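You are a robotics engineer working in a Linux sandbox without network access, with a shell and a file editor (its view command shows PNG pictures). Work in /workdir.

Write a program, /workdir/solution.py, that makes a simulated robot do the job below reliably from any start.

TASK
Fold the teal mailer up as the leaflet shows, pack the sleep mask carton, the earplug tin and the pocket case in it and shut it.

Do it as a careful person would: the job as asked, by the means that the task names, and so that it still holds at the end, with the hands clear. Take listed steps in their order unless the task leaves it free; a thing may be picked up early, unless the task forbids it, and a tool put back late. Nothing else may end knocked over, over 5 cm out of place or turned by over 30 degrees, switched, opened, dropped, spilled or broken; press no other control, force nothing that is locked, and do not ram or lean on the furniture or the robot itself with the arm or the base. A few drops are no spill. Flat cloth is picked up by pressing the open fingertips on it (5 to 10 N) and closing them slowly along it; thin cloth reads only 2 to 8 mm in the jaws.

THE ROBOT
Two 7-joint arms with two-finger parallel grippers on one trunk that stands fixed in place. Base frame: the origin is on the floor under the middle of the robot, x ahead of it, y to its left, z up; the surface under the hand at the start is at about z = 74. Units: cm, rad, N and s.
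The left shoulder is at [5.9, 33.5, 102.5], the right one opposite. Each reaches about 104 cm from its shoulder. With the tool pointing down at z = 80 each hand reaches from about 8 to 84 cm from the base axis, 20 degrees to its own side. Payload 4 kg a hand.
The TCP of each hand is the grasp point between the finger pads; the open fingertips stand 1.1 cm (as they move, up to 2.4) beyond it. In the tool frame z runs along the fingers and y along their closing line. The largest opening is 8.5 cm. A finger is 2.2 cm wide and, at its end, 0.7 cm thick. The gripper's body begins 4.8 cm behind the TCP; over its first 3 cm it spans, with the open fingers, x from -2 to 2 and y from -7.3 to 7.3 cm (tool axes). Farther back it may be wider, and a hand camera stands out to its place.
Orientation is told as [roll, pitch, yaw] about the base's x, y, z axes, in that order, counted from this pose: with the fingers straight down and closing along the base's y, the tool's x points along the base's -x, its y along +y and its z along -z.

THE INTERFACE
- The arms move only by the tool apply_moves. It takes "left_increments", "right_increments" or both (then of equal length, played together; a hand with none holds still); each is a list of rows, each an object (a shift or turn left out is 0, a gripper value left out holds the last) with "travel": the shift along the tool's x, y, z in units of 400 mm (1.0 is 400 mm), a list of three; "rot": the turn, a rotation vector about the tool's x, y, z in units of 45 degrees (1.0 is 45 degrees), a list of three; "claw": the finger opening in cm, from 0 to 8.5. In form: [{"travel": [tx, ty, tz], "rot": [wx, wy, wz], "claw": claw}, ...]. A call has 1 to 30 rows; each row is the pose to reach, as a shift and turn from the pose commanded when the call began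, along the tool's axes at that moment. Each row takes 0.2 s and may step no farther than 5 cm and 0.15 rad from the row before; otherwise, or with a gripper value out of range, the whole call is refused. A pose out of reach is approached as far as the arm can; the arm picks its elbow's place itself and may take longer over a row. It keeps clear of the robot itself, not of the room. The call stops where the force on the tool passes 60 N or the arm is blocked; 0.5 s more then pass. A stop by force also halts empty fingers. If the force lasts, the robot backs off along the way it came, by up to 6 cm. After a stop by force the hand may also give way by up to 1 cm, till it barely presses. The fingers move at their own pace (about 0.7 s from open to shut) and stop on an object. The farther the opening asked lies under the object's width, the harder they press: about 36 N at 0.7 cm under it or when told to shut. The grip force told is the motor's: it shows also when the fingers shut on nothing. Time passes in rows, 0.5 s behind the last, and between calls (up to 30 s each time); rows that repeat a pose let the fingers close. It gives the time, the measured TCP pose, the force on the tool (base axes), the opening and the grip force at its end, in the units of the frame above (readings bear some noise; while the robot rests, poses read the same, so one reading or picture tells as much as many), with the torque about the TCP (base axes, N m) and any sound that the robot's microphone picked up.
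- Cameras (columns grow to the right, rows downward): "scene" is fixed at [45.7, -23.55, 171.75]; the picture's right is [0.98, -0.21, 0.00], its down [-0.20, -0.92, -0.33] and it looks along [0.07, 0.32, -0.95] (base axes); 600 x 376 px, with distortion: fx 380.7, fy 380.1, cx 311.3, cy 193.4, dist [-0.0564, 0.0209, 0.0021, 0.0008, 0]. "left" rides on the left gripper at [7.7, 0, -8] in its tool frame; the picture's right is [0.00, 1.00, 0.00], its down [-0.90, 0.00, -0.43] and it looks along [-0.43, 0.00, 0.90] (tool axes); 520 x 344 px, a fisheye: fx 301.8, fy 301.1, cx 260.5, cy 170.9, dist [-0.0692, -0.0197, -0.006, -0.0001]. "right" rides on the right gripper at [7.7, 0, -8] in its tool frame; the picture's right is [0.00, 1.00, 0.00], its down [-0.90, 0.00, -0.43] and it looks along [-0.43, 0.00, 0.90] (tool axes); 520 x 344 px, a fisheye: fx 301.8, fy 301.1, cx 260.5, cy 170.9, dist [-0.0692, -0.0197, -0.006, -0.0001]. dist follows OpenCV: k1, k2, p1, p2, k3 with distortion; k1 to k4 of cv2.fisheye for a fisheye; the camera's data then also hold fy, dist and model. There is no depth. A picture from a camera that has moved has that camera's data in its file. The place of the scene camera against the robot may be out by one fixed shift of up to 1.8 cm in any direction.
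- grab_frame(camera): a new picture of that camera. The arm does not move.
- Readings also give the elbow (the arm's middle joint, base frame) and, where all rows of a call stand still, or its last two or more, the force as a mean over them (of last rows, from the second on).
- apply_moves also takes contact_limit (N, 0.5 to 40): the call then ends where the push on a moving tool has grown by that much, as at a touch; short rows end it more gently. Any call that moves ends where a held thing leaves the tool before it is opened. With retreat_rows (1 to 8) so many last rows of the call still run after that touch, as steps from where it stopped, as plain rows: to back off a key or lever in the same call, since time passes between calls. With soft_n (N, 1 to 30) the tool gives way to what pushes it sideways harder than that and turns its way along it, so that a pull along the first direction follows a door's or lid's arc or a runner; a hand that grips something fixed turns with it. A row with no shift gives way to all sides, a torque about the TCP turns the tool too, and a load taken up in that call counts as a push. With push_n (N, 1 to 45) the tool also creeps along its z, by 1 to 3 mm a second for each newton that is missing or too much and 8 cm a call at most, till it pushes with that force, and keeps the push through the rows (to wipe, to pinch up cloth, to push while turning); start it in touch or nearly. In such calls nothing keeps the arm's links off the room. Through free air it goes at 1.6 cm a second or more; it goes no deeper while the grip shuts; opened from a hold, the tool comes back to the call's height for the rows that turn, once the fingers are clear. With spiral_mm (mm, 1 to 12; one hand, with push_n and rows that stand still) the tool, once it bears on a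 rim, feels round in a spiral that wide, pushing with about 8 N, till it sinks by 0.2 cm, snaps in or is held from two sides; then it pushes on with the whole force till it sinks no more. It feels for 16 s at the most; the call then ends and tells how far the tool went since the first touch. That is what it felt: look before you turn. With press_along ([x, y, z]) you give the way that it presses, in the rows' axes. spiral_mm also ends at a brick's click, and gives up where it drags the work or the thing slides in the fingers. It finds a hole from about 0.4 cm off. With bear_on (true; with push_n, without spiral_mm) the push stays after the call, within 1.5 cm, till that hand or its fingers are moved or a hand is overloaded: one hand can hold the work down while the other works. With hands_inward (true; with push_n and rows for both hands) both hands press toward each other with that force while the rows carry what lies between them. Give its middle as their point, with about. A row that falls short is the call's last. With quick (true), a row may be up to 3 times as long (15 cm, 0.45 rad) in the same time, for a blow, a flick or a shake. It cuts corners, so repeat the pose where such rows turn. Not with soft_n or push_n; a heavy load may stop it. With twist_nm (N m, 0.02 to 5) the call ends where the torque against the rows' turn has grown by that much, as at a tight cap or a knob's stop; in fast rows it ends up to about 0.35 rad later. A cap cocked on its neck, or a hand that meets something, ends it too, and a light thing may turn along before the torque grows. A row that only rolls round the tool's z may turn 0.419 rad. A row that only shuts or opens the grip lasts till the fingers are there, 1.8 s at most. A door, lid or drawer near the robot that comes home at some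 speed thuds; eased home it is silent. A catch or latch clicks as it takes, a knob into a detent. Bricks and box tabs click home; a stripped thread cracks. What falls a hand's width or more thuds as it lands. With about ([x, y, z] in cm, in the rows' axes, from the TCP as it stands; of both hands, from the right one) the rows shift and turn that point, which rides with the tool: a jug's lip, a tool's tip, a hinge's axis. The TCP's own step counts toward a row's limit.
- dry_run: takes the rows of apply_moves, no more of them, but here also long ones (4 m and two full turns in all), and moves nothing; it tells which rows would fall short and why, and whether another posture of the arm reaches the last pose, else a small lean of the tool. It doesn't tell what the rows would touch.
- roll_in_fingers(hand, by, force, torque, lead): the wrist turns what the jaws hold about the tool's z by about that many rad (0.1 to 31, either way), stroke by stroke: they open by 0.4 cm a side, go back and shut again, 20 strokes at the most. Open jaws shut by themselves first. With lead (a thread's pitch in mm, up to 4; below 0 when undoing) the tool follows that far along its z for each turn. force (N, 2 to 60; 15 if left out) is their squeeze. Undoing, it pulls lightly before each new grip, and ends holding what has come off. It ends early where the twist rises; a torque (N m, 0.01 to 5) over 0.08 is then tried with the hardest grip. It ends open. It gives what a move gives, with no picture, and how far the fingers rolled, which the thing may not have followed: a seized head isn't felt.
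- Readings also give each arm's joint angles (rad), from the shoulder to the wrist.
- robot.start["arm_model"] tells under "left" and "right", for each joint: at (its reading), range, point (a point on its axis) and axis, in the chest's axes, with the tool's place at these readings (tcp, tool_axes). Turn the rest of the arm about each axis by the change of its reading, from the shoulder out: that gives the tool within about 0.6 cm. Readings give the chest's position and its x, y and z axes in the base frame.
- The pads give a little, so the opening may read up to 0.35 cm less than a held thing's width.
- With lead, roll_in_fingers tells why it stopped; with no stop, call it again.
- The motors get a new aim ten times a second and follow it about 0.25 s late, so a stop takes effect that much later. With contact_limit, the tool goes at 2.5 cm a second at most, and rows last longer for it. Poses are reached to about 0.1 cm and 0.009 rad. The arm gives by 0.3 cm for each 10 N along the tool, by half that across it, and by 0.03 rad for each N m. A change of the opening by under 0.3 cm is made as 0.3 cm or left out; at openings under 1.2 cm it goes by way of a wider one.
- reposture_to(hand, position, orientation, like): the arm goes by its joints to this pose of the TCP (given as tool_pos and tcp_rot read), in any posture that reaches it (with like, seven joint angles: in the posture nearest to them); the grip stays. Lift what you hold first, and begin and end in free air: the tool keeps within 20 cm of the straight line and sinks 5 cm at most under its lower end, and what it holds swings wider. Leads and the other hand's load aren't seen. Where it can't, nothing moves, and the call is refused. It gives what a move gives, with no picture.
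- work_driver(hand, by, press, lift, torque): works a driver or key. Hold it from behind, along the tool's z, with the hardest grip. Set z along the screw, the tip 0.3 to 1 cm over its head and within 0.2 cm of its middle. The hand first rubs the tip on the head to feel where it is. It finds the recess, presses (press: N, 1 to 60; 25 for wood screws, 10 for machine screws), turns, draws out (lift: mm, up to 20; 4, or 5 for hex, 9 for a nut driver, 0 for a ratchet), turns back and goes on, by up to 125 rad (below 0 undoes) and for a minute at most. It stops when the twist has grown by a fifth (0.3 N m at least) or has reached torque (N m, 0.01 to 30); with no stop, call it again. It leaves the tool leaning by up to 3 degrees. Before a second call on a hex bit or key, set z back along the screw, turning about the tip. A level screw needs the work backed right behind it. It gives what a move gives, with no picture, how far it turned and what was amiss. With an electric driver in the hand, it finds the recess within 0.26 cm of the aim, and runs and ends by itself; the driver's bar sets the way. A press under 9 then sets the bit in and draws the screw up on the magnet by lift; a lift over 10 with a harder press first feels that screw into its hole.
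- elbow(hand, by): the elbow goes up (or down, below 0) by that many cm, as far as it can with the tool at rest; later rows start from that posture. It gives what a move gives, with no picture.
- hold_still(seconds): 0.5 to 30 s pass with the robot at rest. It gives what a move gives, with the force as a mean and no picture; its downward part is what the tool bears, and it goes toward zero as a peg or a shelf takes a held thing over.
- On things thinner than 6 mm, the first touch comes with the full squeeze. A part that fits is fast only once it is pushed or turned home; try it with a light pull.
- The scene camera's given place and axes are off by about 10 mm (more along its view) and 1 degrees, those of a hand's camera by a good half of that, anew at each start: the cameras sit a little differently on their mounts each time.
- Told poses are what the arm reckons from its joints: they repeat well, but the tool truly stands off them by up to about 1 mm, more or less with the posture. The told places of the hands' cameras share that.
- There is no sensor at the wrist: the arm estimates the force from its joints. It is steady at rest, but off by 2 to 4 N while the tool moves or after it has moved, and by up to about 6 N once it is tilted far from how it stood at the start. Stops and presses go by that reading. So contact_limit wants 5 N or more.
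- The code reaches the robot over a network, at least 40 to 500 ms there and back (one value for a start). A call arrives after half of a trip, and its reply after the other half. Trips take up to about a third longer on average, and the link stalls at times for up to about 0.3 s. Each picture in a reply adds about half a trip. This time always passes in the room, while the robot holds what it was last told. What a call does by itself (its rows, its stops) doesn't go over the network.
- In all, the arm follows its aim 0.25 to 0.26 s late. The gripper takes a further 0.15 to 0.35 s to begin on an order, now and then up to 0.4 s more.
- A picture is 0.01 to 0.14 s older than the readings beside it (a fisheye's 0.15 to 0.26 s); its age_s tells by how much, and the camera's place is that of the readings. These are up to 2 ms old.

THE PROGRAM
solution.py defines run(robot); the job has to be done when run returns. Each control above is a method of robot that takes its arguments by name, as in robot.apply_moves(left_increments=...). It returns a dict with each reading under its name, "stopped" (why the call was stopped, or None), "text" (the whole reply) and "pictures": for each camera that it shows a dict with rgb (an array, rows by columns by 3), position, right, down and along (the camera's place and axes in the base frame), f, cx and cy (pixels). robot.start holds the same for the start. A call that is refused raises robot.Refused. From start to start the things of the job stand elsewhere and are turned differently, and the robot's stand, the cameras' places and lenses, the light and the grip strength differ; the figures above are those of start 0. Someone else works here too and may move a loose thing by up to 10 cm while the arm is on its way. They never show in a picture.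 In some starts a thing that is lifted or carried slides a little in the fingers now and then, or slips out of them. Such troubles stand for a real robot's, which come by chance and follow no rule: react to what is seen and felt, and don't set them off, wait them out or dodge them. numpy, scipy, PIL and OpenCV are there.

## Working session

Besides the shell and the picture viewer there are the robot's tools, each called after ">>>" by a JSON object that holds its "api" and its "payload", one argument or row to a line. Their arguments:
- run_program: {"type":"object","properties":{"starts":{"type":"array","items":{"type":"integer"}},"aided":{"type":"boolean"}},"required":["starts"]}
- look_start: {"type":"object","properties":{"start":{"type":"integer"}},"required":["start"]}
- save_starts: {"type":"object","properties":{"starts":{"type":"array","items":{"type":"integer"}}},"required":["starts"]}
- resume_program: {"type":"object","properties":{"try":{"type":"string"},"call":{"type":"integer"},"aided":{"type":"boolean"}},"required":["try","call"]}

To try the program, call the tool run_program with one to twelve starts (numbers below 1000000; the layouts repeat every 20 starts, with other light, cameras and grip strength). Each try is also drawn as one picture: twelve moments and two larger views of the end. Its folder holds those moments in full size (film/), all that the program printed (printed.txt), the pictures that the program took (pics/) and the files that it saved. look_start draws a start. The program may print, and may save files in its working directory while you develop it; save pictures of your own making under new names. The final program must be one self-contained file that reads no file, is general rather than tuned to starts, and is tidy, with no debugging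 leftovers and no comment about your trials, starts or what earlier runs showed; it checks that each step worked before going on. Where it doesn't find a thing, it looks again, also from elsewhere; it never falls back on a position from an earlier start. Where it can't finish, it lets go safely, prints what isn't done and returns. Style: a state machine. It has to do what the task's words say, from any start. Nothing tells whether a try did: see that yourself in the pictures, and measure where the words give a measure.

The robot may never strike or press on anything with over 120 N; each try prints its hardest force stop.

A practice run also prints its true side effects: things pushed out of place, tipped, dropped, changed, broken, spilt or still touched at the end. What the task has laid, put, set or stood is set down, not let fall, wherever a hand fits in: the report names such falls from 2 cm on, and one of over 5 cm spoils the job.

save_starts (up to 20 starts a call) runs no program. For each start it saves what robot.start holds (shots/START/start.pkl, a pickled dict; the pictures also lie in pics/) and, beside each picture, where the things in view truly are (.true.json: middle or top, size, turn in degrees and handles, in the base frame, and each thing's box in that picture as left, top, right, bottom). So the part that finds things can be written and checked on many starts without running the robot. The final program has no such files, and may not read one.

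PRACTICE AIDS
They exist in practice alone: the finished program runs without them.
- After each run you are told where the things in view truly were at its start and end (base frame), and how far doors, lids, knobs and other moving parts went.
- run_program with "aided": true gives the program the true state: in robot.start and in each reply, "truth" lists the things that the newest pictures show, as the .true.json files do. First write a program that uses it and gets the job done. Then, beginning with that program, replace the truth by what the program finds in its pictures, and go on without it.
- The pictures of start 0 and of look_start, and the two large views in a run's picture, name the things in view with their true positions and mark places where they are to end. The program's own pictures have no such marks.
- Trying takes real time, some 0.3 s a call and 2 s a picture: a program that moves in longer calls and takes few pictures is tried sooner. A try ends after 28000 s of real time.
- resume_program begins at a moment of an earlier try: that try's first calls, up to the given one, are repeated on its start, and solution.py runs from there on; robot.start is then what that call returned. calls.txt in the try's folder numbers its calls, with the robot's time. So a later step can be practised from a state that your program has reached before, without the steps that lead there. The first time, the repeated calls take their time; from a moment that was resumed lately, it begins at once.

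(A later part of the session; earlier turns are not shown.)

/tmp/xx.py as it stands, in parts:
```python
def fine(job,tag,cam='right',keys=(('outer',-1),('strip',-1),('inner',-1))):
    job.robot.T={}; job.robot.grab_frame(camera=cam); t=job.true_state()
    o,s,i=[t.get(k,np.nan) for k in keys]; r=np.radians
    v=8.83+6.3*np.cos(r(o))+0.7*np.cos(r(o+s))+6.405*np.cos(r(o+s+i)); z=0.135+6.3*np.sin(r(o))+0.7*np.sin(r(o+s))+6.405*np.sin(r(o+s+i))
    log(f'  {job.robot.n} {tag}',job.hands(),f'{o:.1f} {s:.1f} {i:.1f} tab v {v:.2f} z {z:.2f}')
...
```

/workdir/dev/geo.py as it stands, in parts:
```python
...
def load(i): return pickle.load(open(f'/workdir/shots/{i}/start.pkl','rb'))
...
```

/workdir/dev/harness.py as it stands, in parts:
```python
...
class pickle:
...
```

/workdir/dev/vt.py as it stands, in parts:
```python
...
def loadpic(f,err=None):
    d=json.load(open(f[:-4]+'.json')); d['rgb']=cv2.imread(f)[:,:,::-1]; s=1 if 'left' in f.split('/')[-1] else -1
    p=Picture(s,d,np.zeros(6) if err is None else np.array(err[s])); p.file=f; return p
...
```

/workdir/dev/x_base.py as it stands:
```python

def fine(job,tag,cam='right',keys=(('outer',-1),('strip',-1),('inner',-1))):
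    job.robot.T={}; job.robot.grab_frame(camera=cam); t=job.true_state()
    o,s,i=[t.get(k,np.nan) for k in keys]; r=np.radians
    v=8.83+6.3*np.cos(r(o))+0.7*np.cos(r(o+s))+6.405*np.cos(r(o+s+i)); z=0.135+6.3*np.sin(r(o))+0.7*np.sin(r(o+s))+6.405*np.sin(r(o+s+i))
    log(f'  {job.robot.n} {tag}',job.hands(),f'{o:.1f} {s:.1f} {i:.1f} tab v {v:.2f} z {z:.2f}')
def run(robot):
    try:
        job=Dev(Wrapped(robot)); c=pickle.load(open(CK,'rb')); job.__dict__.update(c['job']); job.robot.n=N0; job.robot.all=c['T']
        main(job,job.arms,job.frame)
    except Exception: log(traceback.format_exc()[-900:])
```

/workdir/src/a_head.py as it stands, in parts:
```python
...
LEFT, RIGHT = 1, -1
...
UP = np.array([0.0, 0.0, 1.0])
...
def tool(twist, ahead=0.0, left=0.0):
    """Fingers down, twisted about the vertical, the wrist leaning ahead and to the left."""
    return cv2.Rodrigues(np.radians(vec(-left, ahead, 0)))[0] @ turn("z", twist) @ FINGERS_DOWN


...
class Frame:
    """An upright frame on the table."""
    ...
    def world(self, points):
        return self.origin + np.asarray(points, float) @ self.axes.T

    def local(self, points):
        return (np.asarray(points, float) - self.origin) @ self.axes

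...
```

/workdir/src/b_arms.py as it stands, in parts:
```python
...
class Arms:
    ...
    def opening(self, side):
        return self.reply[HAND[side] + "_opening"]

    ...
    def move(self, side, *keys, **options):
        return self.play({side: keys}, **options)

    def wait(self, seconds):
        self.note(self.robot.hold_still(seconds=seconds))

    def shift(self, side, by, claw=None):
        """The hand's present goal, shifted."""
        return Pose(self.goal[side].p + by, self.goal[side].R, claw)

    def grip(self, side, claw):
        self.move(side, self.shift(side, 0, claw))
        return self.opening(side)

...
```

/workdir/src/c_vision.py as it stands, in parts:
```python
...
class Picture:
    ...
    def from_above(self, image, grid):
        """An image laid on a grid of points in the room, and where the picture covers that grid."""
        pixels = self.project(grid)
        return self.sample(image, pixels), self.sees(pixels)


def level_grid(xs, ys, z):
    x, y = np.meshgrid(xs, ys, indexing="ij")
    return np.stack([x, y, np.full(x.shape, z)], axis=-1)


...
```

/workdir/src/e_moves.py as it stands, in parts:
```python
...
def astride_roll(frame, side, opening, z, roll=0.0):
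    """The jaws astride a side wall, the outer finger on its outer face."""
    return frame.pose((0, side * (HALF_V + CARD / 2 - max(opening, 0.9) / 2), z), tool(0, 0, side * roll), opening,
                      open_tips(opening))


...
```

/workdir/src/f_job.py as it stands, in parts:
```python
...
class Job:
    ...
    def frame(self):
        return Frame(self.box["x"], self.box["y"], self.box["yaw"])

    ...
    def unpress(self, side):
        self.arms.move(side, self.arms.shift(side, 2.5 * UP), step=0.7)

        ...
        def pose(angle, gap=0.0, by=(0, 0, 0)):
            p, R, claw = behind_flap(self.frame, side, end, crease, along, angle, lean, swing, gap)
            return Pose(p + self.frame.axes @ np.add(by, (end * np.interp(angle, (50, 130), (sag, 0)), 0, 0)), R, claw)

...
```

View /tmp/m.png

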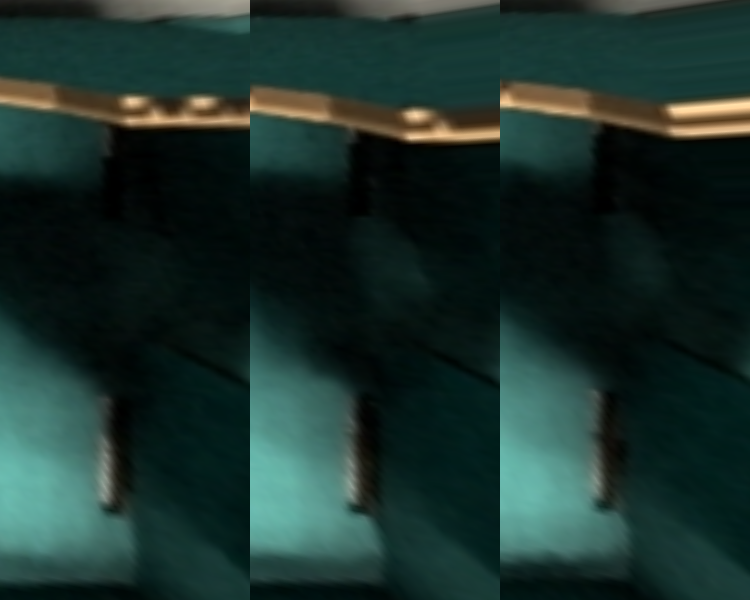

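```bash
cd /workdir; cat > /tmp/s.py <<'EOF'
exec(open('/workdir/dev/vt.py').read())
import pickle
c=pickle.load(open('runs/056_start6/ckpt0022.pkl','rb')); err=c['job']['errors']; b=c['job']['box']
F=Frame(b['x'],b['y'],b['yaw'])
fs=sorted(glob.glob('runs/056_start6/pics/*_left.png')+glob.glob('runs/056_start6/pics/*_right.png'))[:12]
vs=np.arange(7.2,9.2,0.02)
for f in fs:
    p=loadpic(f,err); e=F.local(p.position); out=[]
    for s in (1,-1):
        G=F.world(level_grid(np.r_[np.arange(2.4,3.9,0.1),-np.arange(2.4,3.9,0.1)],vs*s,0.27))
        im,ok=p.from_above(p.rgb[:,:,0],G)
        if not ok.all(): continue
        pr=im.mean(0); pr=pr-np.median(np.r_[pr[:10],pr[-10:]]); 
        t=F.world(level_grid([-9],[s*15],0)); w=p.from_above(p.rgb[:,:,0],F.world(level_grid([-8.,-9],[s*16.,s*17],0)))[0].mean()
        k=pr>0.25*pr.max(); h=vs[pr>0.5*pr.max()]
        out.append(f'side {s} slope {(e[1]-8.13*s)*s/e[2]:.2f} centre {(pr*vs)[k].sum()/pr[k].sum():.2f} half {h[0]:.2f}-{h[-1]:.2f} peak {pr.max():.0f} int {pr.sum()*0.02:.0f} white {w:.0f}')
    print(f[-14:],e.round(0),' | '.join(out))
EOF
python3 /tmp/s.py
```

```text
s/000_left.png [ 9.  8. 34.] 
/000_right.png [ -5. -34.  34.] side -1 slope 0.77 centre 8.28 half 8.12-8.44 peak 83 int 30 white 199
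s/008_left.png [-15.  -3.  44.] side 1 slope -0.25 centre 8.10 half 7.88-8.32 peak 91 int 42 white 139 | side -1 slope -0.12 centre 8.18 half 7.94-8.42 peak 96 int 46 white 148
/009_right.png [-18. -48.  44.] side -1 slope 0.90 centre 8.27 half 7.94-8.60 peak 36 int 26 white 226
s/013_left.png [-3. -1. 37.] side 1 slope -0.23 centre 8.10 half 7.90-8.30 peak 70 int 30 white 120 | side -1 slope -0.20 centre 8.13 half 7.92-8.34 peak 76 int 33 white 128
s/015_left.png [ 4. -8. 37.] side 1 slope -0.43 centre 8.06 half 7.88-8.24 peak 73 int 30 white 138 | side -1 slope -0.01 centre 8.18 half 7.94-8.42 peak 56 int 28 white 45
s/018_left.png [10. -0. 38.] side 1 slope -0.23 centre 8.13 half 7.92-8.34 peak 81 int 36 white 119 | side -1 slope -0.20 centre 8.12 half 7.90-8.34 peak 79 int 35 white 123
/022_right.png [-9. -5. 35.] side 1 slope -0.37 centre 8.14 half 7.96-8.34 peak 108 int 45 white 153 | side -1 slope -0.09 centre 8.14 half 7.92-8.38 peak 107 int 51 white 177
/024_right.png [-0.  1. 38.] side 1 slope -0.20 centre 8.17 half 7.96-8.40 peak 94 int 46 white 117 | side -1 slope -0.24 centre 8.09 half 7.88-8.30 peak 95 int 43 white 140
/027_right.png [ 4. -7. 37.] side 1 slope -0.42 centre 8.11 half 7.92-8.32 peak 98 int 41 white 145 | side -1 slope -0.02 centre 8.15 half 7.90-8.40 peak 92 int 48 white 167
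/032_right.png [-17. -33.  29.] side -1 slope 0.88 centre 8.37 half 8.20-8.54 peak 78 int 29 white 208
/034_right.png [ -3. -19.  26.] 
```

```bash
cd /workdir; cat > /tmp/x.py <<'EOF'
CK='/workdir/runs/067_start6/ckpt0138.pkl'; N0=160
def main(job,arms,frame):
    side=RIGHT
    for o,z in ((4.6,1.6),(3.8,1.0),(3.0,0.8),(2.3,0.8),(1.7,0.8),(1.3,0.8),(0.95,0.7)):
        arms.move(side,astride_roll(frame,side,o,z),step=0.5); fine(job,f'{o}')
    for cmd in (None,0.6,0.3,0):
        if cmd is not None: arms.move(side,astride_roll(frame,side,cmd,0.7)); fine(job,f'{cmd}')
        for k in range(3):
            arms.wait(2); fine(job,'wait')
            if arms.opening(side)<1.1: break
        if arms.opening(side)<1.1: break
    arms.move(side,astride_roll(frame,side,1,-0.3)._replace(claw=None),step=0.3); fine(job,'down')
    arms.wait(5); fine(job,'wait')
    arms.move(side,astride_roll(frame,side,1,0.7)._replace(claw=None))
    arms.grip(side,3); fine(job,'open')
    arms.move(side,arms.shift(side,8*UP)); fine(job,'off')
    arms.move(side,frame.pose((0,side*8.2,8),tool(0),0))
    for z in (6.2,5.4,4.8):
        arms.move(side,frame.pose((0,side*8.2,z),tool(0)),step=0.3); fine(job,f'press {z}')
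    job.unpress(side); fine(job,'free')
EOF
cat dev/x_base.py /tmp/x.py > /tmp/xx.py; dev/mk "PEEK=[]" /tmp/xx.py
```

```text
(no output)
```

>>> {"api": "resume_program", "payload": {
  "try": "067_start6",
  "call": 160,
  "aided": true
}}

```text
start 6: the program ran to its end; ended at 456 s after 42 calls; force stops 0; side effects: order box left back ear is still touched; picture: runs/070_start6/film.png
truly, at the start (base frame, cm): teal mailer middle [41.0, 30.4, 74.1], turned -86.0 degrees; sleep mask carton middle [46.2, -4.3, 75.3], turned -78.0 degrees; teal mailer inside top [41.4, 30.4, 74.3], turned -86.0 degrees; earplug tin middle [38.8, -5.6, 75.3], turned -90.0 degrees; pocket case middle [32.0, -7.1, 75.3], turned -74.0 degrees; teal mailer left lid wing middle [57.8, 41.5, 74.1], turned to 0.0 degrees (shut 90.0, open 0.0); teal mailer lid middle [58.4, 31.5, 74.1], turned to -0.0 degrees (shut 90.0, open 0.0); order tray middle [39.3, -5.5, 74.5], turned -80.0 degrees; teal mailer left back ear middle [48.9, 41.9, 74.1], turned to 0.0 degrees (shut 90.0, open 0.0); teal mailer back wall middle [49.8, 30.9, 74.1], turned to -0.0 degrees (shut 90.0, open 0.0); teal mailer tuck flap middle [66.6, 32.0, 74.1], turned to -0.0 degrees (shut 90.0, open 0.0); teal mailer left outer wall middle [40.2, 42.3, 74.1], turned to -0.0 degrees (shut 90.0, open 0.0); teal mailer right inner wall middle [42.2, 11.5, 74.1], turned to 0.0 degrees (shut 90.0, open 0.0); teal mailer right lid wing middle [59.0, 21.5, 74.1], turned to 0.0 degrees (shut 90.0, open 0.0); teal mailer left wall top middle [40.0, 45.8, 74.1], turned to 0.0 degrees (shut 90.0, open 0.0); leaflet middle [82.3, 28.4, 87.3], turned -105.0 degrees
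truly, at the end (base frame, cm): teal mailer middle [45.3, 26.4, 74.2], turned -88.0 degrees; sleep mask carton middle [46.2, -4.3, 75.3], turned -78.0 degrees; teal mailer inside top [45.7, 26.5, 74.3], turned -88.0 degrees; earplug tin middle [38.8, -5.6, 75.3], turned -90.0 degrees; pocket case middle [32.0, -7.1, 75.3], turned -74.0 degrees; teal mailer left back ear middle [48.1, 35.1, 77.1], turned to 88.1 degrees (shut 90.0, open 0.0); teal mailer right wall top middle [45.5, 17.9, 80.5], turned to 92.9 degrees (shut 90.0, open 0.0); teal mailer left front ear middle [41.8, 35.2, 77.2], turned to 80.8 degrees (shut 90.0, open 0.0); teal mailer left outer wall middle [44.9, 38.4, 74.4], turned to 4.1 degrees (shut 90.0, open 0.0); teal mailer right inner wall middle [45.5, 18.3, 77.3], turned to 86.4 degrees (shut 90.0, open 0.0); teal mailer right outer wall middle [45.5, 17.6, 77.3], turned to 89.6 degrees (shut 90.0, open 0.0); teal mailer right lid wing middle [50.9, 16.6, 86.0], turned to 1.2 degrees (shut 90.0, open 0.0); teal mailer right front ear middle [42.4, 17.8, 77.2], turned to 89.5 degrees (shut 90.0, open 0.0); teal mailer right back ear middle [48.6, 18.0, 77.1], turned to 89.5 degrees (shut 90.0, open 0.0); teal mailer left lid wing middle [50.4, 36.6, 86.0], turned to 0.1 degrees (shut 90.0, open 0.0); teal mailer left wall top middle [44.8, 41.9, 74.6], turned to 0.9 degrees (shut 90.0, open 0.0)
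truly, parts that move: teal mailer left lid wing turns from 90 (shut) to 0 (open) degrees: 0 at the start, 0 to 0.1 on the way, 0.1 at the end; teal mailer lid turns from 90 (shut) to 0 (open) degrees: -0 at the start, -1.6 to 1.7 on the way, 0.4 at the end; teal mailer left back ear turns from 90 (shut) to 0 (open) degrees: 0 at the start, -21.4 to 154.4 on the way, 88.1 at the end; teal mailer back wall turns from 90 (shut) to 0 (open) degrees: -0 at the start, -0 to 147.8 on the way, 91.2 at the end; teal mailer tuck flap turns from 90 (shut) to 0 (open) degrees: -0 at the start, -0 to -0 on the way, -0 at the end; teal mailer left outer wall turns from 90 (shut) to 0 (open) degrees: -0 at the start, -0 to 17.1 on the way, 4.1 at the end; teal mailer right inner wall turns from 90 (shut) to 0 (open) degrees: 0 at the start, 0 to 109.4 on the way, 86.4 at the end; teal mailer right lid wing turns from 90 (shut) to 0 (open) degrees: 0 at the start, 0 to 9.3 on the way, 1.2 at the end
```

```bash
cd /workdir; dev/lg | sed 's/|l.*|r/r/'
```

```text
runs/070_start6
  162 4.6 r[-0.  -6.7  1.3] F[ 1. -3.  2.] o4.67 89.4 98.1 45.3 tab v 4.33 z 1.24
  164 3.8 r[-0.1 -7.1  0.8] F[ 2. -0.  2.] o3.81 89.8 98.3 55.1 tab v 5.27 z 0.62
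  166 3.0 r[-0.  -7.5  0.7] F[ 1. -1.  1.] o3.08 89.7 98.2 61.9 tab v 5.96 z 0.33
  168 2.3 r[ 0.  -7.8  0.9] F[-1.  3.  1.] o2.57 89.2 88.5 75.9 tab v 6.41 z 0.32
  170 1.7 r[-0.1 -8.1  0.9] F[-1.  1.  1.] o1.89 89.2 75.3 95.9 tab v 7.18 z 0.31
  172 1.3 r[-0.  -8.3  0.9] F[-0.  1. -1.] o1.56 89.5 71.6 102.4 tab v 7.50 z 0.30
  174 0.95 r[ 0.  -8.5  0.9] F[0. 0. 2.] o1.16 89.9 69.5 108.7 tab v 7.97 z 0.28
  176 wait r[ 0.  -8.5  0.9] F[0. 0. 2.] o1.16 89.9 69.4 109.0 tab v 8.00 z 0.28
  178 wait r[ 0.  -8.5  0.9] F[ 0. -0.  2.] o1.12 89.9 69.4 109.2 tab v 8.02 z 0.28
  180 wait r[ 0.  -8.5  0.9] F[ 0. -0.  3.] o1.12 89.9 69.3 109.4 tab v 8.03 z 0.28
  182 0.6 r[-0.  -8.5  0.9] F[-0.  0.  3.] o0.95 90.0 71.1 109.0 tab v 8.18 z 0.26
  184 wait r[-0.  -8.5  0.9] F[0. 1. 3.] o0.95 89.9 71.9 108.3 tab v 8.19 z 0.25
  186 down r[ 0.1 -8.5  0.4] F[-3. -3. 11.] o0.95 89.8 80.1 100.2 tab v 8.17 z 0.15
  188 wait r[ 0.1 -8.5  0.3] F[-2. -3. 11.] o0.95 89.8 80.1 100.2 tab v 8.17 z 0.15
  191 open r[ 0.  -8.6  0.7] F[ 1. -2.  0.] o2.99 89.6 80.2 99.1 tab v 8.06 z 0.15
  193 off r[-0.  -8.5  8.7] F[ 1. -4. -2.] o2.99 89.6 80.2 99.1 tab v 8.06 z 0.15
  196 press 6.2 r[ 0.  -8.1  6.7] F[-1. -4.  7.] o0.00 90.4 80.2 99.1 tab v 8.06 z 0.14
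  198 press 5.4 r[ 0.  -8.1  6.6] F[-2. -6. 16.] o0.00 90.4 89.0 91.3 tab v 8.16 z 0.04
  200 press 4.8 r[ 0.  -8.1  6.5] F[-4. -9. 23.] o0.00 90.4 94.0 86.3 tab v 8.17 z -0.02
  202 free r[ 0.  -8.3  7.3] F[-0. -3. -3.] o0.00 89.6 92.9 86.4 tab v 8.05 z 0.00
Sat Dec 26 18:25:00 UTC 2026
```

```bash
cd /workdir; wc -l src/*.py dev/*.py; cat src/a_head.py src/b_arms.py
```

```text
   80 src/a_head.py
  157 src/b_arms.py
  268 src/c_vision.py
   16 src/d_things.py
  132 src/e_moves.py
  394 src/f_job.py
    2 src/z_run.py
    6 dev/ed.py
   32 dev/exp.py
   21 dev/feas.py
   27 dev/geo.py
  109 dev/harness.py
   29 dev/kin.py
   47 dev/lib0.py
  358 dev/lib1.py
   41 dev/mock.py
   12 dev/mont.py
   18 dev/rect.py
   18 dev/survey.py
   11 dev/t1.py
   24 dev/t2.py
   10 dev/t3.py
    4 dev/t4.py
   12 dev/t_side.py
   21 dev/vt.py
   11 dev/x_base.py
 1860 total
"""Fold the teal mailer, pack three things in it and shut it.

Lengths are in cm and angles in degrees. A side is +1 (left) or -1 (right) and also names that hand.
The mailer's frame has its origin on the table under the middle of the floor panel, u toward the lid,
v to the left and z up.
"""
import re
from collections import namedtuple

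import cv2
import numpy as np
from scipy.spatial.transform import Rotation

LEFT, RIGHT = 1, -1
HAND = {LEFT: "left", RIGHT: "right"}
TABLE = 74.0
UP = np.array([0.0, 0.0, 1.0])
FINGERS_DOWN = np.diag([-1.0, 1.0, -1.0])
SHUT_TIP = (0.0, 0.0, 2.4)

Pose = namedtuple("Pose", "p R claw")


class Trouble(Exception):
    """A step did not work; the state machine looks again and repeats it."""


# ---------------------------------------------------------------- geometry

def vec(*values):
    return np.array(values, float)


def unit(v):
    return np.asarray(v, float) / np.linalg.norm(v)


def cos_sin(angle):
    return np.cos(np.radians(angle)), np.sin(np.radians(angle))


def wrap(angle, period=360.0):
    return (angle + period / 2) % period - period / 2


def turn(axis, angle):
    """Rotation matrix about an axis, which is a vector or one of 'x', 'y', 'z'."""
    if isinstance(axis, str):
        axis = np.eye(3)["xyz".index(axis)]
    return cv2.Rodrigues(np.radians(angle) * np.asarray(axis, float))[0]


def tool(twist, ahead=0.0, left=0.0):
    """Fingers down, twisted about the vertical, the wrist leaning ahead and to the left."""
    return cv2.Rodrigues(np.radians(vec(-left, ahead, 0)))[0] @ turn("z", twist) @ FINGERS_DOWN


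def tip_length(opening):
    """How far the fingertips stand beyond the TCP at an opening."""
    return np.sqrt(5.75 ** 2 - (opening / 2 - 0.57) ** 2) - 3.32


class Frame:
    """An upright frame on the table."""

    def __init__(self, x=0.0, y=0.0, yaw=0.0):
        self.origin, self.yaw, self.axes = vec(x, y, TABLE), yaw, turn("z", yaw)

    def world(self, points):
        return self.origin + np.asarray(points, float) @ self.axes.T

    def local(self, points):
        return (np.asarray(points, float) - self.origin) @ self.axes

    def pose(self, point, R, claw=None, at=SHUT_TIP):
        """The pose that brings the tool's point `at` to a point of this frame."""
        R = self.axes @ R
        return Pose(self.world(point) - R @ np.asarray(at, float), R, claw)


# ---------------------------------------------------------------- arms

def lean_and_twist(side, R):
    """An orientation as lean (a rotation vector) and twist, counted so that the wrist can follow."""
    back = -R[:, 2]
    axis = np.cross(UP, back)
    size = np.linalg.norm(axis)
    lean = axis / size * np.arctan2(size, back[2]) if size > 1e-9 else np.zeros(3)
    flat = cv2.Rodrigues(-lean)[0] @ R @ FINGERS_DOWN
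    twist = side * np.degrees(np.arctan2(flat[1, 0], flat[0, 0]))
    return np.r_[lean, np.radians(side * ((twist + 62) % 360 - 62))]


def shoulder(side):
    return vec(5.9, 33.5 * side, 102.5)


def arm_span(side, pose):
    """From the shoulder to the wrist; the arm bends and stretches between about 25 and 72 cm."""
    return pose.p - 31 * pose.R[:, 2] - shoulder(side)


def within_reach(side, place, make):
    """make(ahead, left) with the least lean toward the shoulder that leaves the arm some slack."""
    toward = unit((shoulder(side) - place)[:2])
    for lean in range(0, 50, 3):
        pose = make(*(lean * toward))
        if np.linalg.norm(arm_span(side, pose)) < 68:
            break
    return pose


def roomy_lean(make):
    """A sideways lean for the left hand's pose make(lean) at which that arm is not cramped."""
    return max((20, 10, 30, 0, 35, -10, -20), key=lambda lean: min(27.0, np.linalg.norm(arm_span(LEFT, make(lean)))))


class Arms:
    """Moves both hands through lists of poses."""

    HOME = {LEFT: Pose(vec(41, 50, 102), tool(90), None), RIGHT: Pose(vec(43, -38, 102), tool(-90), None)}
    HOME_JOINTS = [-0.55, 0.3, -0.3, 1.7, 0.1, 1.2, 1.9]

    def __init__(self, robot):
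        self.robot, self.reply, self.clicks = robot, robot.start, 0
        self.base = {side: self.measured(side) for side in HAND}
        self.goal = dict(self.base)

    def measured(self, side):
        R = Rotation.from_euler("xyz", self.reply[HAND[side] + "_tcp_rot"]).as_matrix() @ FINGERS_DOWN
        return Pose(np.array(self.reply[HAND[side] + "_tool_pos"], float), R, None)

    def point(self, side, at=SHUT_TIP):
        pose = self.measured(side)
        return pose.p + pose.R @ np.asarray(at, float)

    def opening(self, side):
        return self.reply[HAND[side] + "_opening"]

    def force(self, side):
        return np.array(self.reply[HAND[side] + "_force"], float)

    def note(self, reply):
        self.reply = reply
        self.clicks += sum(line.count("click") for line in reply["text"].splitlines() if "heard" in line)
        return reply

    def path(self, side, keys, step, pace):
        p, R = self.base[side][:2]
        rows = []
        for key in keys:
            a, b = lean_and_twist(side, R), lean_and_twist(side, key.R)
            count = max(1, int(np.ceil(max(np.linalg.norm(key.p - p) / step, np.linalg.norm(b - a) / pace) - 1e-6)))
            for part in np.arange(1, count + 1) / count:
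                mid = a + (b - a) * part
                Q = cv2.Rodrigues(mid[:3])[0] @ turn("z", np.degrees(mid[3])) @ FINGERS_DOWN
                rows.append(Pose(p + (key.p - p) * part, Q, key.claw))
            p, R = key[:2]
        return rows

    def increments(self, side, rows):
        p, R = self.base[side][:2]
        return [dict(travel=(R.T @ (row.p - p) / 40).tolist(),
                     rot=(Rotation.from_matrix(R.T @ row.R).as_rotvec() / (np.pi / 4)).tolist(),
                     **({} if row.claw is None else {"claw": float(np.clip(row.claw, 0, 8.5))})) for row in rows]

    def play(self, keys, step=4.0, pace=0.12, carrying=False, **options):
        """Take each hand in `keys` through its poses. Returns why it stopped early, or None.

        A grip that is loosened on purpose also ends a call; unless something is carried, the rest is played then.
        """
        paths = {side: self.path(side, poses, step, pace) for side, poses in keys.items()}
        self.goal.update({side: Pose(*path[-1][:2], None) for side, path in paths.items()})
        done, length = 0, max(map(len, paths.values()))
        while done < length:
            for side in HAND:
                if side not in paths and self.base[side].p is not self.goal[side].p:
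                    paths[side] = [self.goal[side]]
            count = min(30, length - done)
            rows = {side: [path[min(i, len(path) - 1)] for i in range(done, done + count)]
                    for side, path in paths.items()}
            self.note(self.robot.apply_moves(
                **{HAND[side] + "_increments": self.increments(side, rows[side]) for side in rows}, **options))
            why = self.reply["stopped"]
            if not why and "approached as far as" in self.reply["text"]:
                why = "out of reach"
            if not why:
                self.base.update({side: rows[side][-1] for side in rows})
                done += count
                continue
            self.base = {side: self.measured(side) for side in HAND}
            if "left the tool" in why and not carrying:
                row = re.search(r"in row (\d+)", self.reply["text"])
                done += int(row.group(1)) - 1 if row else 0
                for side in paths:
                    rest = paths[side][min(done, len(paths[side]) - 1):]
                    paths[side] = self.path(side, rest, step, pace)
                done, length = 0, max(map(len, paths.values()))
                continue
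            self.goal.update({side: self.base[side] for side in keys})
            if carrying or "contact_limit" in options:
                return why
            raise Trouble(why)
        return None

    def move(self, side, *keys, **options):
        return self.play({side: keys}, **options)

    def wait(self, seconds):
        self.note(self.robot.hold_still(seconds=seconds))

    def shift(self, side, by, claw=None):
        """The hand's present goal, shifted."""
        return Pose(self.goal[side].p + by, self.goal[side].R, claw)

    def grip(self, side, claw):
        self.move(side, self.shift(side, 0, claw))
        return self.opening(side)

    def way_home(self, side):
        """Straight up to a safe height, then over to the hand's resting place."""
        above = self.shift(side, UP * max(0.0, TABLE + 27 - self.goal[side].p[2]))
        span = arm_span(side, above)
        return [above._replace(p=above.p - unit(span) * max(0.0, np.linalg.norm(span) - 69)), self.HOME[side]]

    def rest(self, *sides):
        self.play({side: self.way_home(side) for side in sides})

    def settle_posture(self, side):
        """Bring the arm to its resting place in the posture that all steps start from."""
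        home = self.HOME[side]
        angles = Rotation.from_matrix(home.R @ FINGERS_DOWN).as_euler("xyz")
        self.note(self.robot.reposture_to(hand=HAND[side], position=home.p.tolist(),
                                          orientation=angles.tolist(), like=self.HOME_JOINTS))
        self.base[side] = self.goal[side] = self.measured(side)
```

```bash
cd /workdir; cat src/c_vision.py src/d_things.py
```

```text
# ---------------------------------------------------------------- pictures

class Picture:
    """A hand camera's picture, with the camera's place corrected by its mounting error."""

    def __init__(self, side, data, error):
        self.side, self.rgb = side, np.asarray(data["rgb"], np.float32)
        self.told = np.array(data["position"], float), np.array([data[k] for k in ("right", "down", "along")]).T
        self.focal, self.centre = vec(data["f"], data.get("fy", data["f"])), vec(data["cx"], data["cy"])
        self.dist = np.array(data["dist"], float)[:4]
        self.mount(error)
        red, green, blue = cv2.GaussianBlur(self.rgb, (0, 0), 0.8).transpose(2, 0, 1)
        self.light, self.greener = (red + green + blue) / 3, green - red
        self.white = np.percentile(self.light, 90)
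        hue = (np.minimum(green, 1.25 * blue) - red) / (green + red + 0.06 * self.white)
        self.teal = np.clip((hue - 0.1) / 0.14, 0, 1) * np.clip((1.5 * green - blue) / (0.2 * green + 1), 0, 1)

    def mount(self, error):
        position, axes = self.told
        self.position, self.axes = position + axes @ error[:3], axes @ cv2.Rodrigues(np.radians(error[3:]))[0]

    def project(self, points):
        c = (np.asarray(points, float) - self.position) @ self.axes
        radius = np.hypot(c[..., 0], c[..., 1]) + 1e-9
        angle = np.minimum(np.arctan2(radius, c[..., 2]), 1.3)
        bent = angle * np.polyval(np.r_[self.dist[::-1], 1], angle ** 2)
        return c[..., :2] * (bent / radius)[..., None] * self.focal + self.centre

    def sees(self, pixels, margin=3):
        height, width = self.light.shape
        inside = np.all((pixels > margin) & (pixels < vec(width - 1, height - 1) - margin), axis=-1)
        return inside & (np.linalg.norm((pixels - self.centre) / self.focal, axis=-1) < 0.88)

    @staticmethod
    def sample(image, pixels):
        pixels = np.ascontiguousarray(pixels, np.float32)
        return cv2.remap(image, pixels[..., 0], pixels[..., 1], cv2.INTER_LINEAR, borderMode=cv2.BORDER_REPLICATE)

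    def from_above(self, image, grid):
        """An image laid on a grid of points in the room, and where the picture covers that grid."""
        pixels = self.project(grid)
        return self.sample(image, pixels), self.sees(pixels)


def level_grid(xs, ys, z):
    x, y = np.meshgrid(xs, ys, indexing="ij")
    return np.stack([x, y, np.full(x.shape, z)], axis=-1)


# ---------------------------------------------------------------- the mailer's shape

CARD = 0.27
HALF_U, HALF_V = 5.65, 8.83          # the floor panel, from its middle to its creases
WALL, EAR_V, LID, LID_V = 6.3, 8.5, 10.95, 7.7
RIM = WALL + CARD / 2                # height of the lid's crease

Panel = namedtuple("Panel", "parent hinge outward outline")


def cut_pattern():
    """The flat blank: each panel with its parent, a point of its crease, its direction and its convex outline."""
    def across(*half):
        return list(half) + [(u, -v) for u, v in reversed(half)]

    panels = {
        "floor": Panel(None, (0, 0), (1, 0), across((-HALF_U, HALF_V), (HALF_U, HALF_V))),
        "front": Panel("floor", (-HALF_U, 0), (-1, 0), across((-HALF_U, EAR_V), (-11.9, EAR_V))),
        "back": Panel("floor", (HALF_U, 0), (1, 0), across((HALF_U, EAR_V), (11.95, EAR_V))),
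        "lid": Panel("back", (11.95, 0), (1, 0), across((11.95, LID_V), (22.9, LID_V))),
        "tuck": Panel("lid", (22.9, 0), (1, 0), across((22.9, 7.2), (26.5, 7.2), (27.9, 6.6), (28.5, 5.2))),
    }
    for side in HAND:
        def add(name, parent, hinge, outline):
            panels[name, side] = Panel(parent, (0, hinge * side), (0, side), [(u, v * side) for u, v in outline])

        for name, end in (("front", -1), ("back", 1)):
            add(name + " ear", name, EAR_V,
                [(u * end, v) for u, v in ((5.9, EAR_V), (5.9, 13.65), (10.1, 13.65), (11.6, 11.0), (11.6, EAR_V))])
        add("outer", "floor", HALF_V, [(-5.65, HALF_V), (-5.65, 15.13), (5.65, 15.13), (5.65, HALF_V)])
        add("strip", ("outer", side), 15.13, [(-5.2, 15.13), (-5.2, 15.83), (5.2, 15.83), (5.2, 15.13)])
        add("inner", ("strip", side), 15.83, [(-5.2, 15.83), (-5.1, 22.0), (5.1, 22.0), (5.2, 15.83)])
        add("wing", "lid", LID_V, [(12.3, LID_V), (13.1, 9.9), (14.8, 11.85), (16.8, 12.95), (20.3, 12.95), (22.1, LID_V)])
    return {name: Panel(p.parent, vec(*p.hinge, 0), vec(*p.outward, 0), np.c_[p.outline, np.zeros(len(p.outline))])
            for name, p in panels.items()}


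PANELS = cut_pattern()
POSE_KEYS = ("x", "y", "yaw")


def outline_samples(name, spacing):
    """Points along a panel's outline, the outward direction at each, and whether the card is cut there."""
    corners = PANELS[name].outline
    creases = [p for key, p in PANELS.items() if p.parent == name or (key == name and p.parent)]
    points, normals = [], []
    for a, b in zip(corners, np.roll(corners, -1, axis=0)):
        count = max(1, int(round(np.linalg.norm(b - a) / spacing)))
        normal = unit(np.cross(b - a, UP))
        points += [a + (b - a) * (i + 0.5) / count for i in range(count)]
        normals += [normal * np.sign(normal @ (a - corners.mean(axis=0)))] * count
    points = np.array(points)
    cut = np.all([abs((points - p.hinge) @ p.outward) > 0.01 for p in creases], axis=0)
    return points, np.array(normals), cut


SAMPLES = {name: outline_samples(name, 0.7) for name in PANELS}
CONTOURS = {name: np.array([a + (b - a) * t for a, b in zip(p.outline, np.roll(p.outline, -1, axis=0))
                            for t in np.arange(0, 1, 1 / np.ceil(np.linalg.norm(b - a) / 5))])
            for name, p in PANELS.items()}


def place_panels(state):
    """For a state (x, y, yaw and the angle of each crease), each panel's rotation and shift from the flat blank."""
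    placed = {"floor": (turn("z", state["yaw"]), vec(state["x"], state["y"], TABLE + CARD / 2))}
    for name, panel in PANELS.items():
        if panel.parent:
            R, t = placed[panel.parent]
            if state[name]:
                fold = turn((panel.outward[1], -panel.outward[0], 0), state[name])
                R, t = R @ fold, t + R @ (panel.hinge - fold @ panel.hinge)
            placed[name] = R, t
    return placed


def silhouette(picture, placed, scale=0.5):
    mask = np.zeros([int(n * scale) for n in picture.light.shape], np.uint8)
    contours = [CONTOURS[name] @ R.T + t for name, (R, t) in placed.items()]
    pixels = np.round(((picture.project(np.vstack(contours)) + 0.5) * scale - 0.5) * 8).astype(np.int32)
    for polygon in np.split(pixels, np.cumsum([len(c) for c in contours])[:-1]):
        cv2.fillPoly(mask, [polygon], 1, shift=3)
    return mask


def hidden(points, eye, placed):
    """Which points some panel hides from the eye."""
    covered = np.zeros(len(points), bool)
    for name, (R, t) in placed.items():
        p, e = (points - t) @ R, (eye - t) @ R
        crosses = (p[:, 2] * e[2] < 0) & (abs(p[:, 2]) > 0.05)
        hits = p[crosses] + (e - p[crosses]) * (p[crosses, 2] / (p[crosses, 2] - e[2]))[:, None]
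        corners = PANELS[name].outline
        edges, to_hits = np.roll(corners, -1, axis=0) - corners, hits[:, None] - corners
        turns = edges[:, 0] * to_hits[..., 1] - edges[:, 1] * to_hits[..., 0]
        covered[crosses] |= np.all(turns > 0, axis=1) | np.all(turns < 0, axis=1)
    return covered


# ---------------------------------------------------------------- fitting the shape to pictures

def evidence(picture):
    """Per pixel, at half size: positive on teal, negative on bright ground, nearly neutral on the dark fingers."""
    bright = np.clip((picture.light / picture.white - 0.25) / 0.2, 0.12, 1)
    return cv2.resize(picture.teal - (1 - picture.teal) * bright, None, fx=0.5, fy=0.5, interpolation=cv2.INTER_AREA)


def fit_outline(pictures, state, spans):
    """Search each key of `spans` within that distance of its value, so that the silhouette covers just the teal."""
    maps, start, state = [evidence(p) for p in pictures], state, dict(state)

    def score(trial):
        placed = place_panels(trial)
        cover = sum(cv2.sumElems(m * silhouette(p, placed))[0] for p, m in zip(pictures, maps))
        return cover - 25 * sum(((trial[k] - start[k]) / spans[k]) ** 2 for k in spans)

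    best = score(state)
    for width in (1.0, 0.5, 0.25, 0.1):
        for key, span in spans.items():
            for value in state[key] + span * width * np.delete(np.linspace(-1, 1, 9), 4):
                trial = {**state, key: value}
                if abs(value - start[key]) <= 1.3 * span and (gain := score(trial)) > best:
                    state, best = trial, gain
    return state, best


def match_edges(picture, placed, reach):
    """Where the teal ends near each visible edge: (panel, points on it, pixels, normals, weights) for each panel."""
    mask = silhouette(picture, placed, 1.0)
    steps = np.arange(-reach - 2, reach + 2.5, 0.5)
    matches = []
    for name, (R, t) in placed.items():
        points, normals, cut = SAMPLES[name]
        face = points + UP * CARD / 2 * np.sign(((picture.position - t) @ R)[2])
        world, outward = face @ R.T + t, normals @ R.T
        pixels = picture.project(world)
        along = picture.project(world + 0.1 * np.cross(R[:, 2], outward)) - pixels
        across = along[:, ::-1] * vec(1, -1) / (np.linalg.norm(along, axis=1, keepdims=True) + 1e-9)
        inward = np.sum((picture.project(world - outward) - pixels) * across, axis=1)
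        across *= -np.sign(inward)[:, None]
        cut_face = np.sum((picture.project((2 * points - face) @ R.T + t) - pixels) * across, axis=1)
        free = picture.sample(mask, (pixels + 3 * across)[None])[0] == 0
        use = picture.sees(pixels) & (abs(inward) > 1.5) & (free | (cut & (cut_face > 1.5)))
        use &= ~hidden(world, picture.position, placed)
        if not use.any():
            continue
        lines = pixels[use, None] + across[use, None] * steps[:, None]
        teal, greener = picture.sample(picture.teal, lines), picture.sample(picture.greener, lines)
        drop = (teal[:, :-8] + teal[:, 1:-7] + teal[:, 2:-6] - teal[:, 6:-2] - teal[:, 7:-1] - teal[:, 8:]) / 3
        liked = drop * (1 - 0.4 * (steps[4:-4] / reach) ** 2)
        near = abs(steps[4:-4] - steps[4:-4][liked.argmax(axis=1), None]) <= 2
        weight = np.maximum(greener[:, 3:-5] - greener[:, 5:-3], 0) ** 3 * near + 1e-9 * near
        offset = np.sum(weight * steps[4:-4], axis=1) / weight.sum(axis=1)
        found = np.max(drop * near, axis=1) > 0.4
        matches.append((name, face[use], pixels[use] + across[use] * offset[:, None], across[use], found))
    return matches


def fit_edges(pictures, state, spans, errors=None, reaches=(10, 7, 5, 3, 3)):
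    """Refine the keys of `spans` on the card's edges; with `errors`, also the cameras' mounting errors.

    Returns the state and, for each panel, the share of its expected edge points that were found in place.
    """
    keys = list(spans)
    cameras = list(errors or ())
    values = np.r_[[state[k] for k in keys], [e for side in cameras for e in errors[side]]]
    start, sigma = values.copy(), np.r_[[spans[k] for k in keys], ([0.5] * 3 + [0.6] * 3) * len(cameras)]

    def apply(v):
        for picture in pictures if cameras else ():
            picture.mount(v[len(keys):].reshape(-1, 6)[cameras.index(picture.side)])
        return place_panels({**state, **dict(zip(keys, v))})

    def misses(v):
        placed = apply(v)
        return np.concatenate([np.zeros(0)] + [
            np.sum((picture.project(face @ placed[name][0].T + placed[name][1]) - pixels) * across, axis=1)
            for picture, (name, face, pixels, across, _) in matches])

    for reach in reaches:
        placed = apply(values)
        matches = [(picture, match) for picture in pictures for match in match_edges(picture, placed, reach)]
        found = np.concatenate([np.zeros(0, bool)] + [match[4] for _, match in matches])
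        miss = misses(values)
        jacobian = np.array([(misses(values + 0.02 * d) - miss) / 0.02 for d in np.eye(len(values))]).T
        change = np.zeros(len(values))
        for _ in range(6):
            weight = 0.25 * found / (1 + ((miss + jacobian @ change) / (0.3 * reach)) ** 2) ** 2
            change = -np.linalg.solve((jacobian.T * weight) @ jacobian + np.diag(sigma ** -2.0),
                                      (jacobian.T * weight) @ miss + (values - start) / sigma ** 2)
        values = values + change
    good = found & (abs(misses(values)) < 2)
    names = [match[0] for _, match in matches for _ in match[4]]
    support = {name: good[[n == name for n in names]] for name in PANELS}
    for i, side in enumerate(cameras):
        errors[side] = values[len(keys):].reshape(-1, 6)[i]
    return {**state, **dict(zip(keys, values))}, support


def flat_blank(x=0.0, y=0.0, yaw=0.0):
    return {"x": x, "y": y, "yaw": yaw, **{name: 0.0 for name in PANELS if name != "floor"}}


def find_mailer(pictures, state):
    """Search the whole table for a mailer folded as in `state`. Returns a rough state, or None."""
    grid = level_grid(np.arange(10, 90, 0.5), np.arange(-45, 80, 0.5), TABLE + CARD)
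    teal = np.max([np.multiply(*p.from_above(p.teal, grid)) for p in pictures], axis=0) > 0.5
    count, labels, stats, _ = cv2.connectedComponentsWithStats(teal.astype(np.uint8))
    if count < 2 or stats[1:, cv2.CC_STAT_AREA].max() < 400:
        return None
    middle = grid[labels == 1 + stats[1:, cv2.CC_STAT_AREA].argmax()].mean(axis=0)
    trials = []
    for yaw in range(-180, 180, 30):
        placed = place_panels({**state, "x": 0.0, "y": 0.0, "yaw": yaw})
        offset = np.vstack([SAMPLES[name][0] @ R.T + t for name, (R, t) in placed.items()]).mean(axis=0)
        trial = {**state, "x": middle[0] - offset[0], "y": middle[1] - offset[1], "yaw": yaw}
        trials.append(fit_outline(pictures, trial, {"yaw": 18, "x": 5, "y": 5}))
    return fit_outline(pictures, max(trials, key=lambda trial: trial[1])[0], {"yaw": 8, "x": 3, "y": 3})[0]


# ---------------------------------------------------------------- the table and the three things

def find_table_edge(pictures):
    """The x at which the dark floor gives way to the bright table top, or None."""
    xs = np.arange(6, 50, 0.25)
    grid = level_grid(xs, np.arange(-25, 50, 1.0), TABLE)
    votes = np.zeros(len(xs) - 4)
    for picture in pictures:
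        light, seen = picture.from_above(picture.light, grid)
        plain = seen & (picture.from_above(picture.teal, grid)[0] < 0.3)
        step = (light[4:] > 1.4 * light[:-4]) & (light[4:] > 0.45 * picture.white)
        votes += np.sum(step & plain[4:] & plain[:-4], axis=1)
    votes = np.convolve(votes, [1, 2, 3, 2, 1], "same") / 9
    return xs[votes.argmax() + 2] if votes.max() > 40 else None
```

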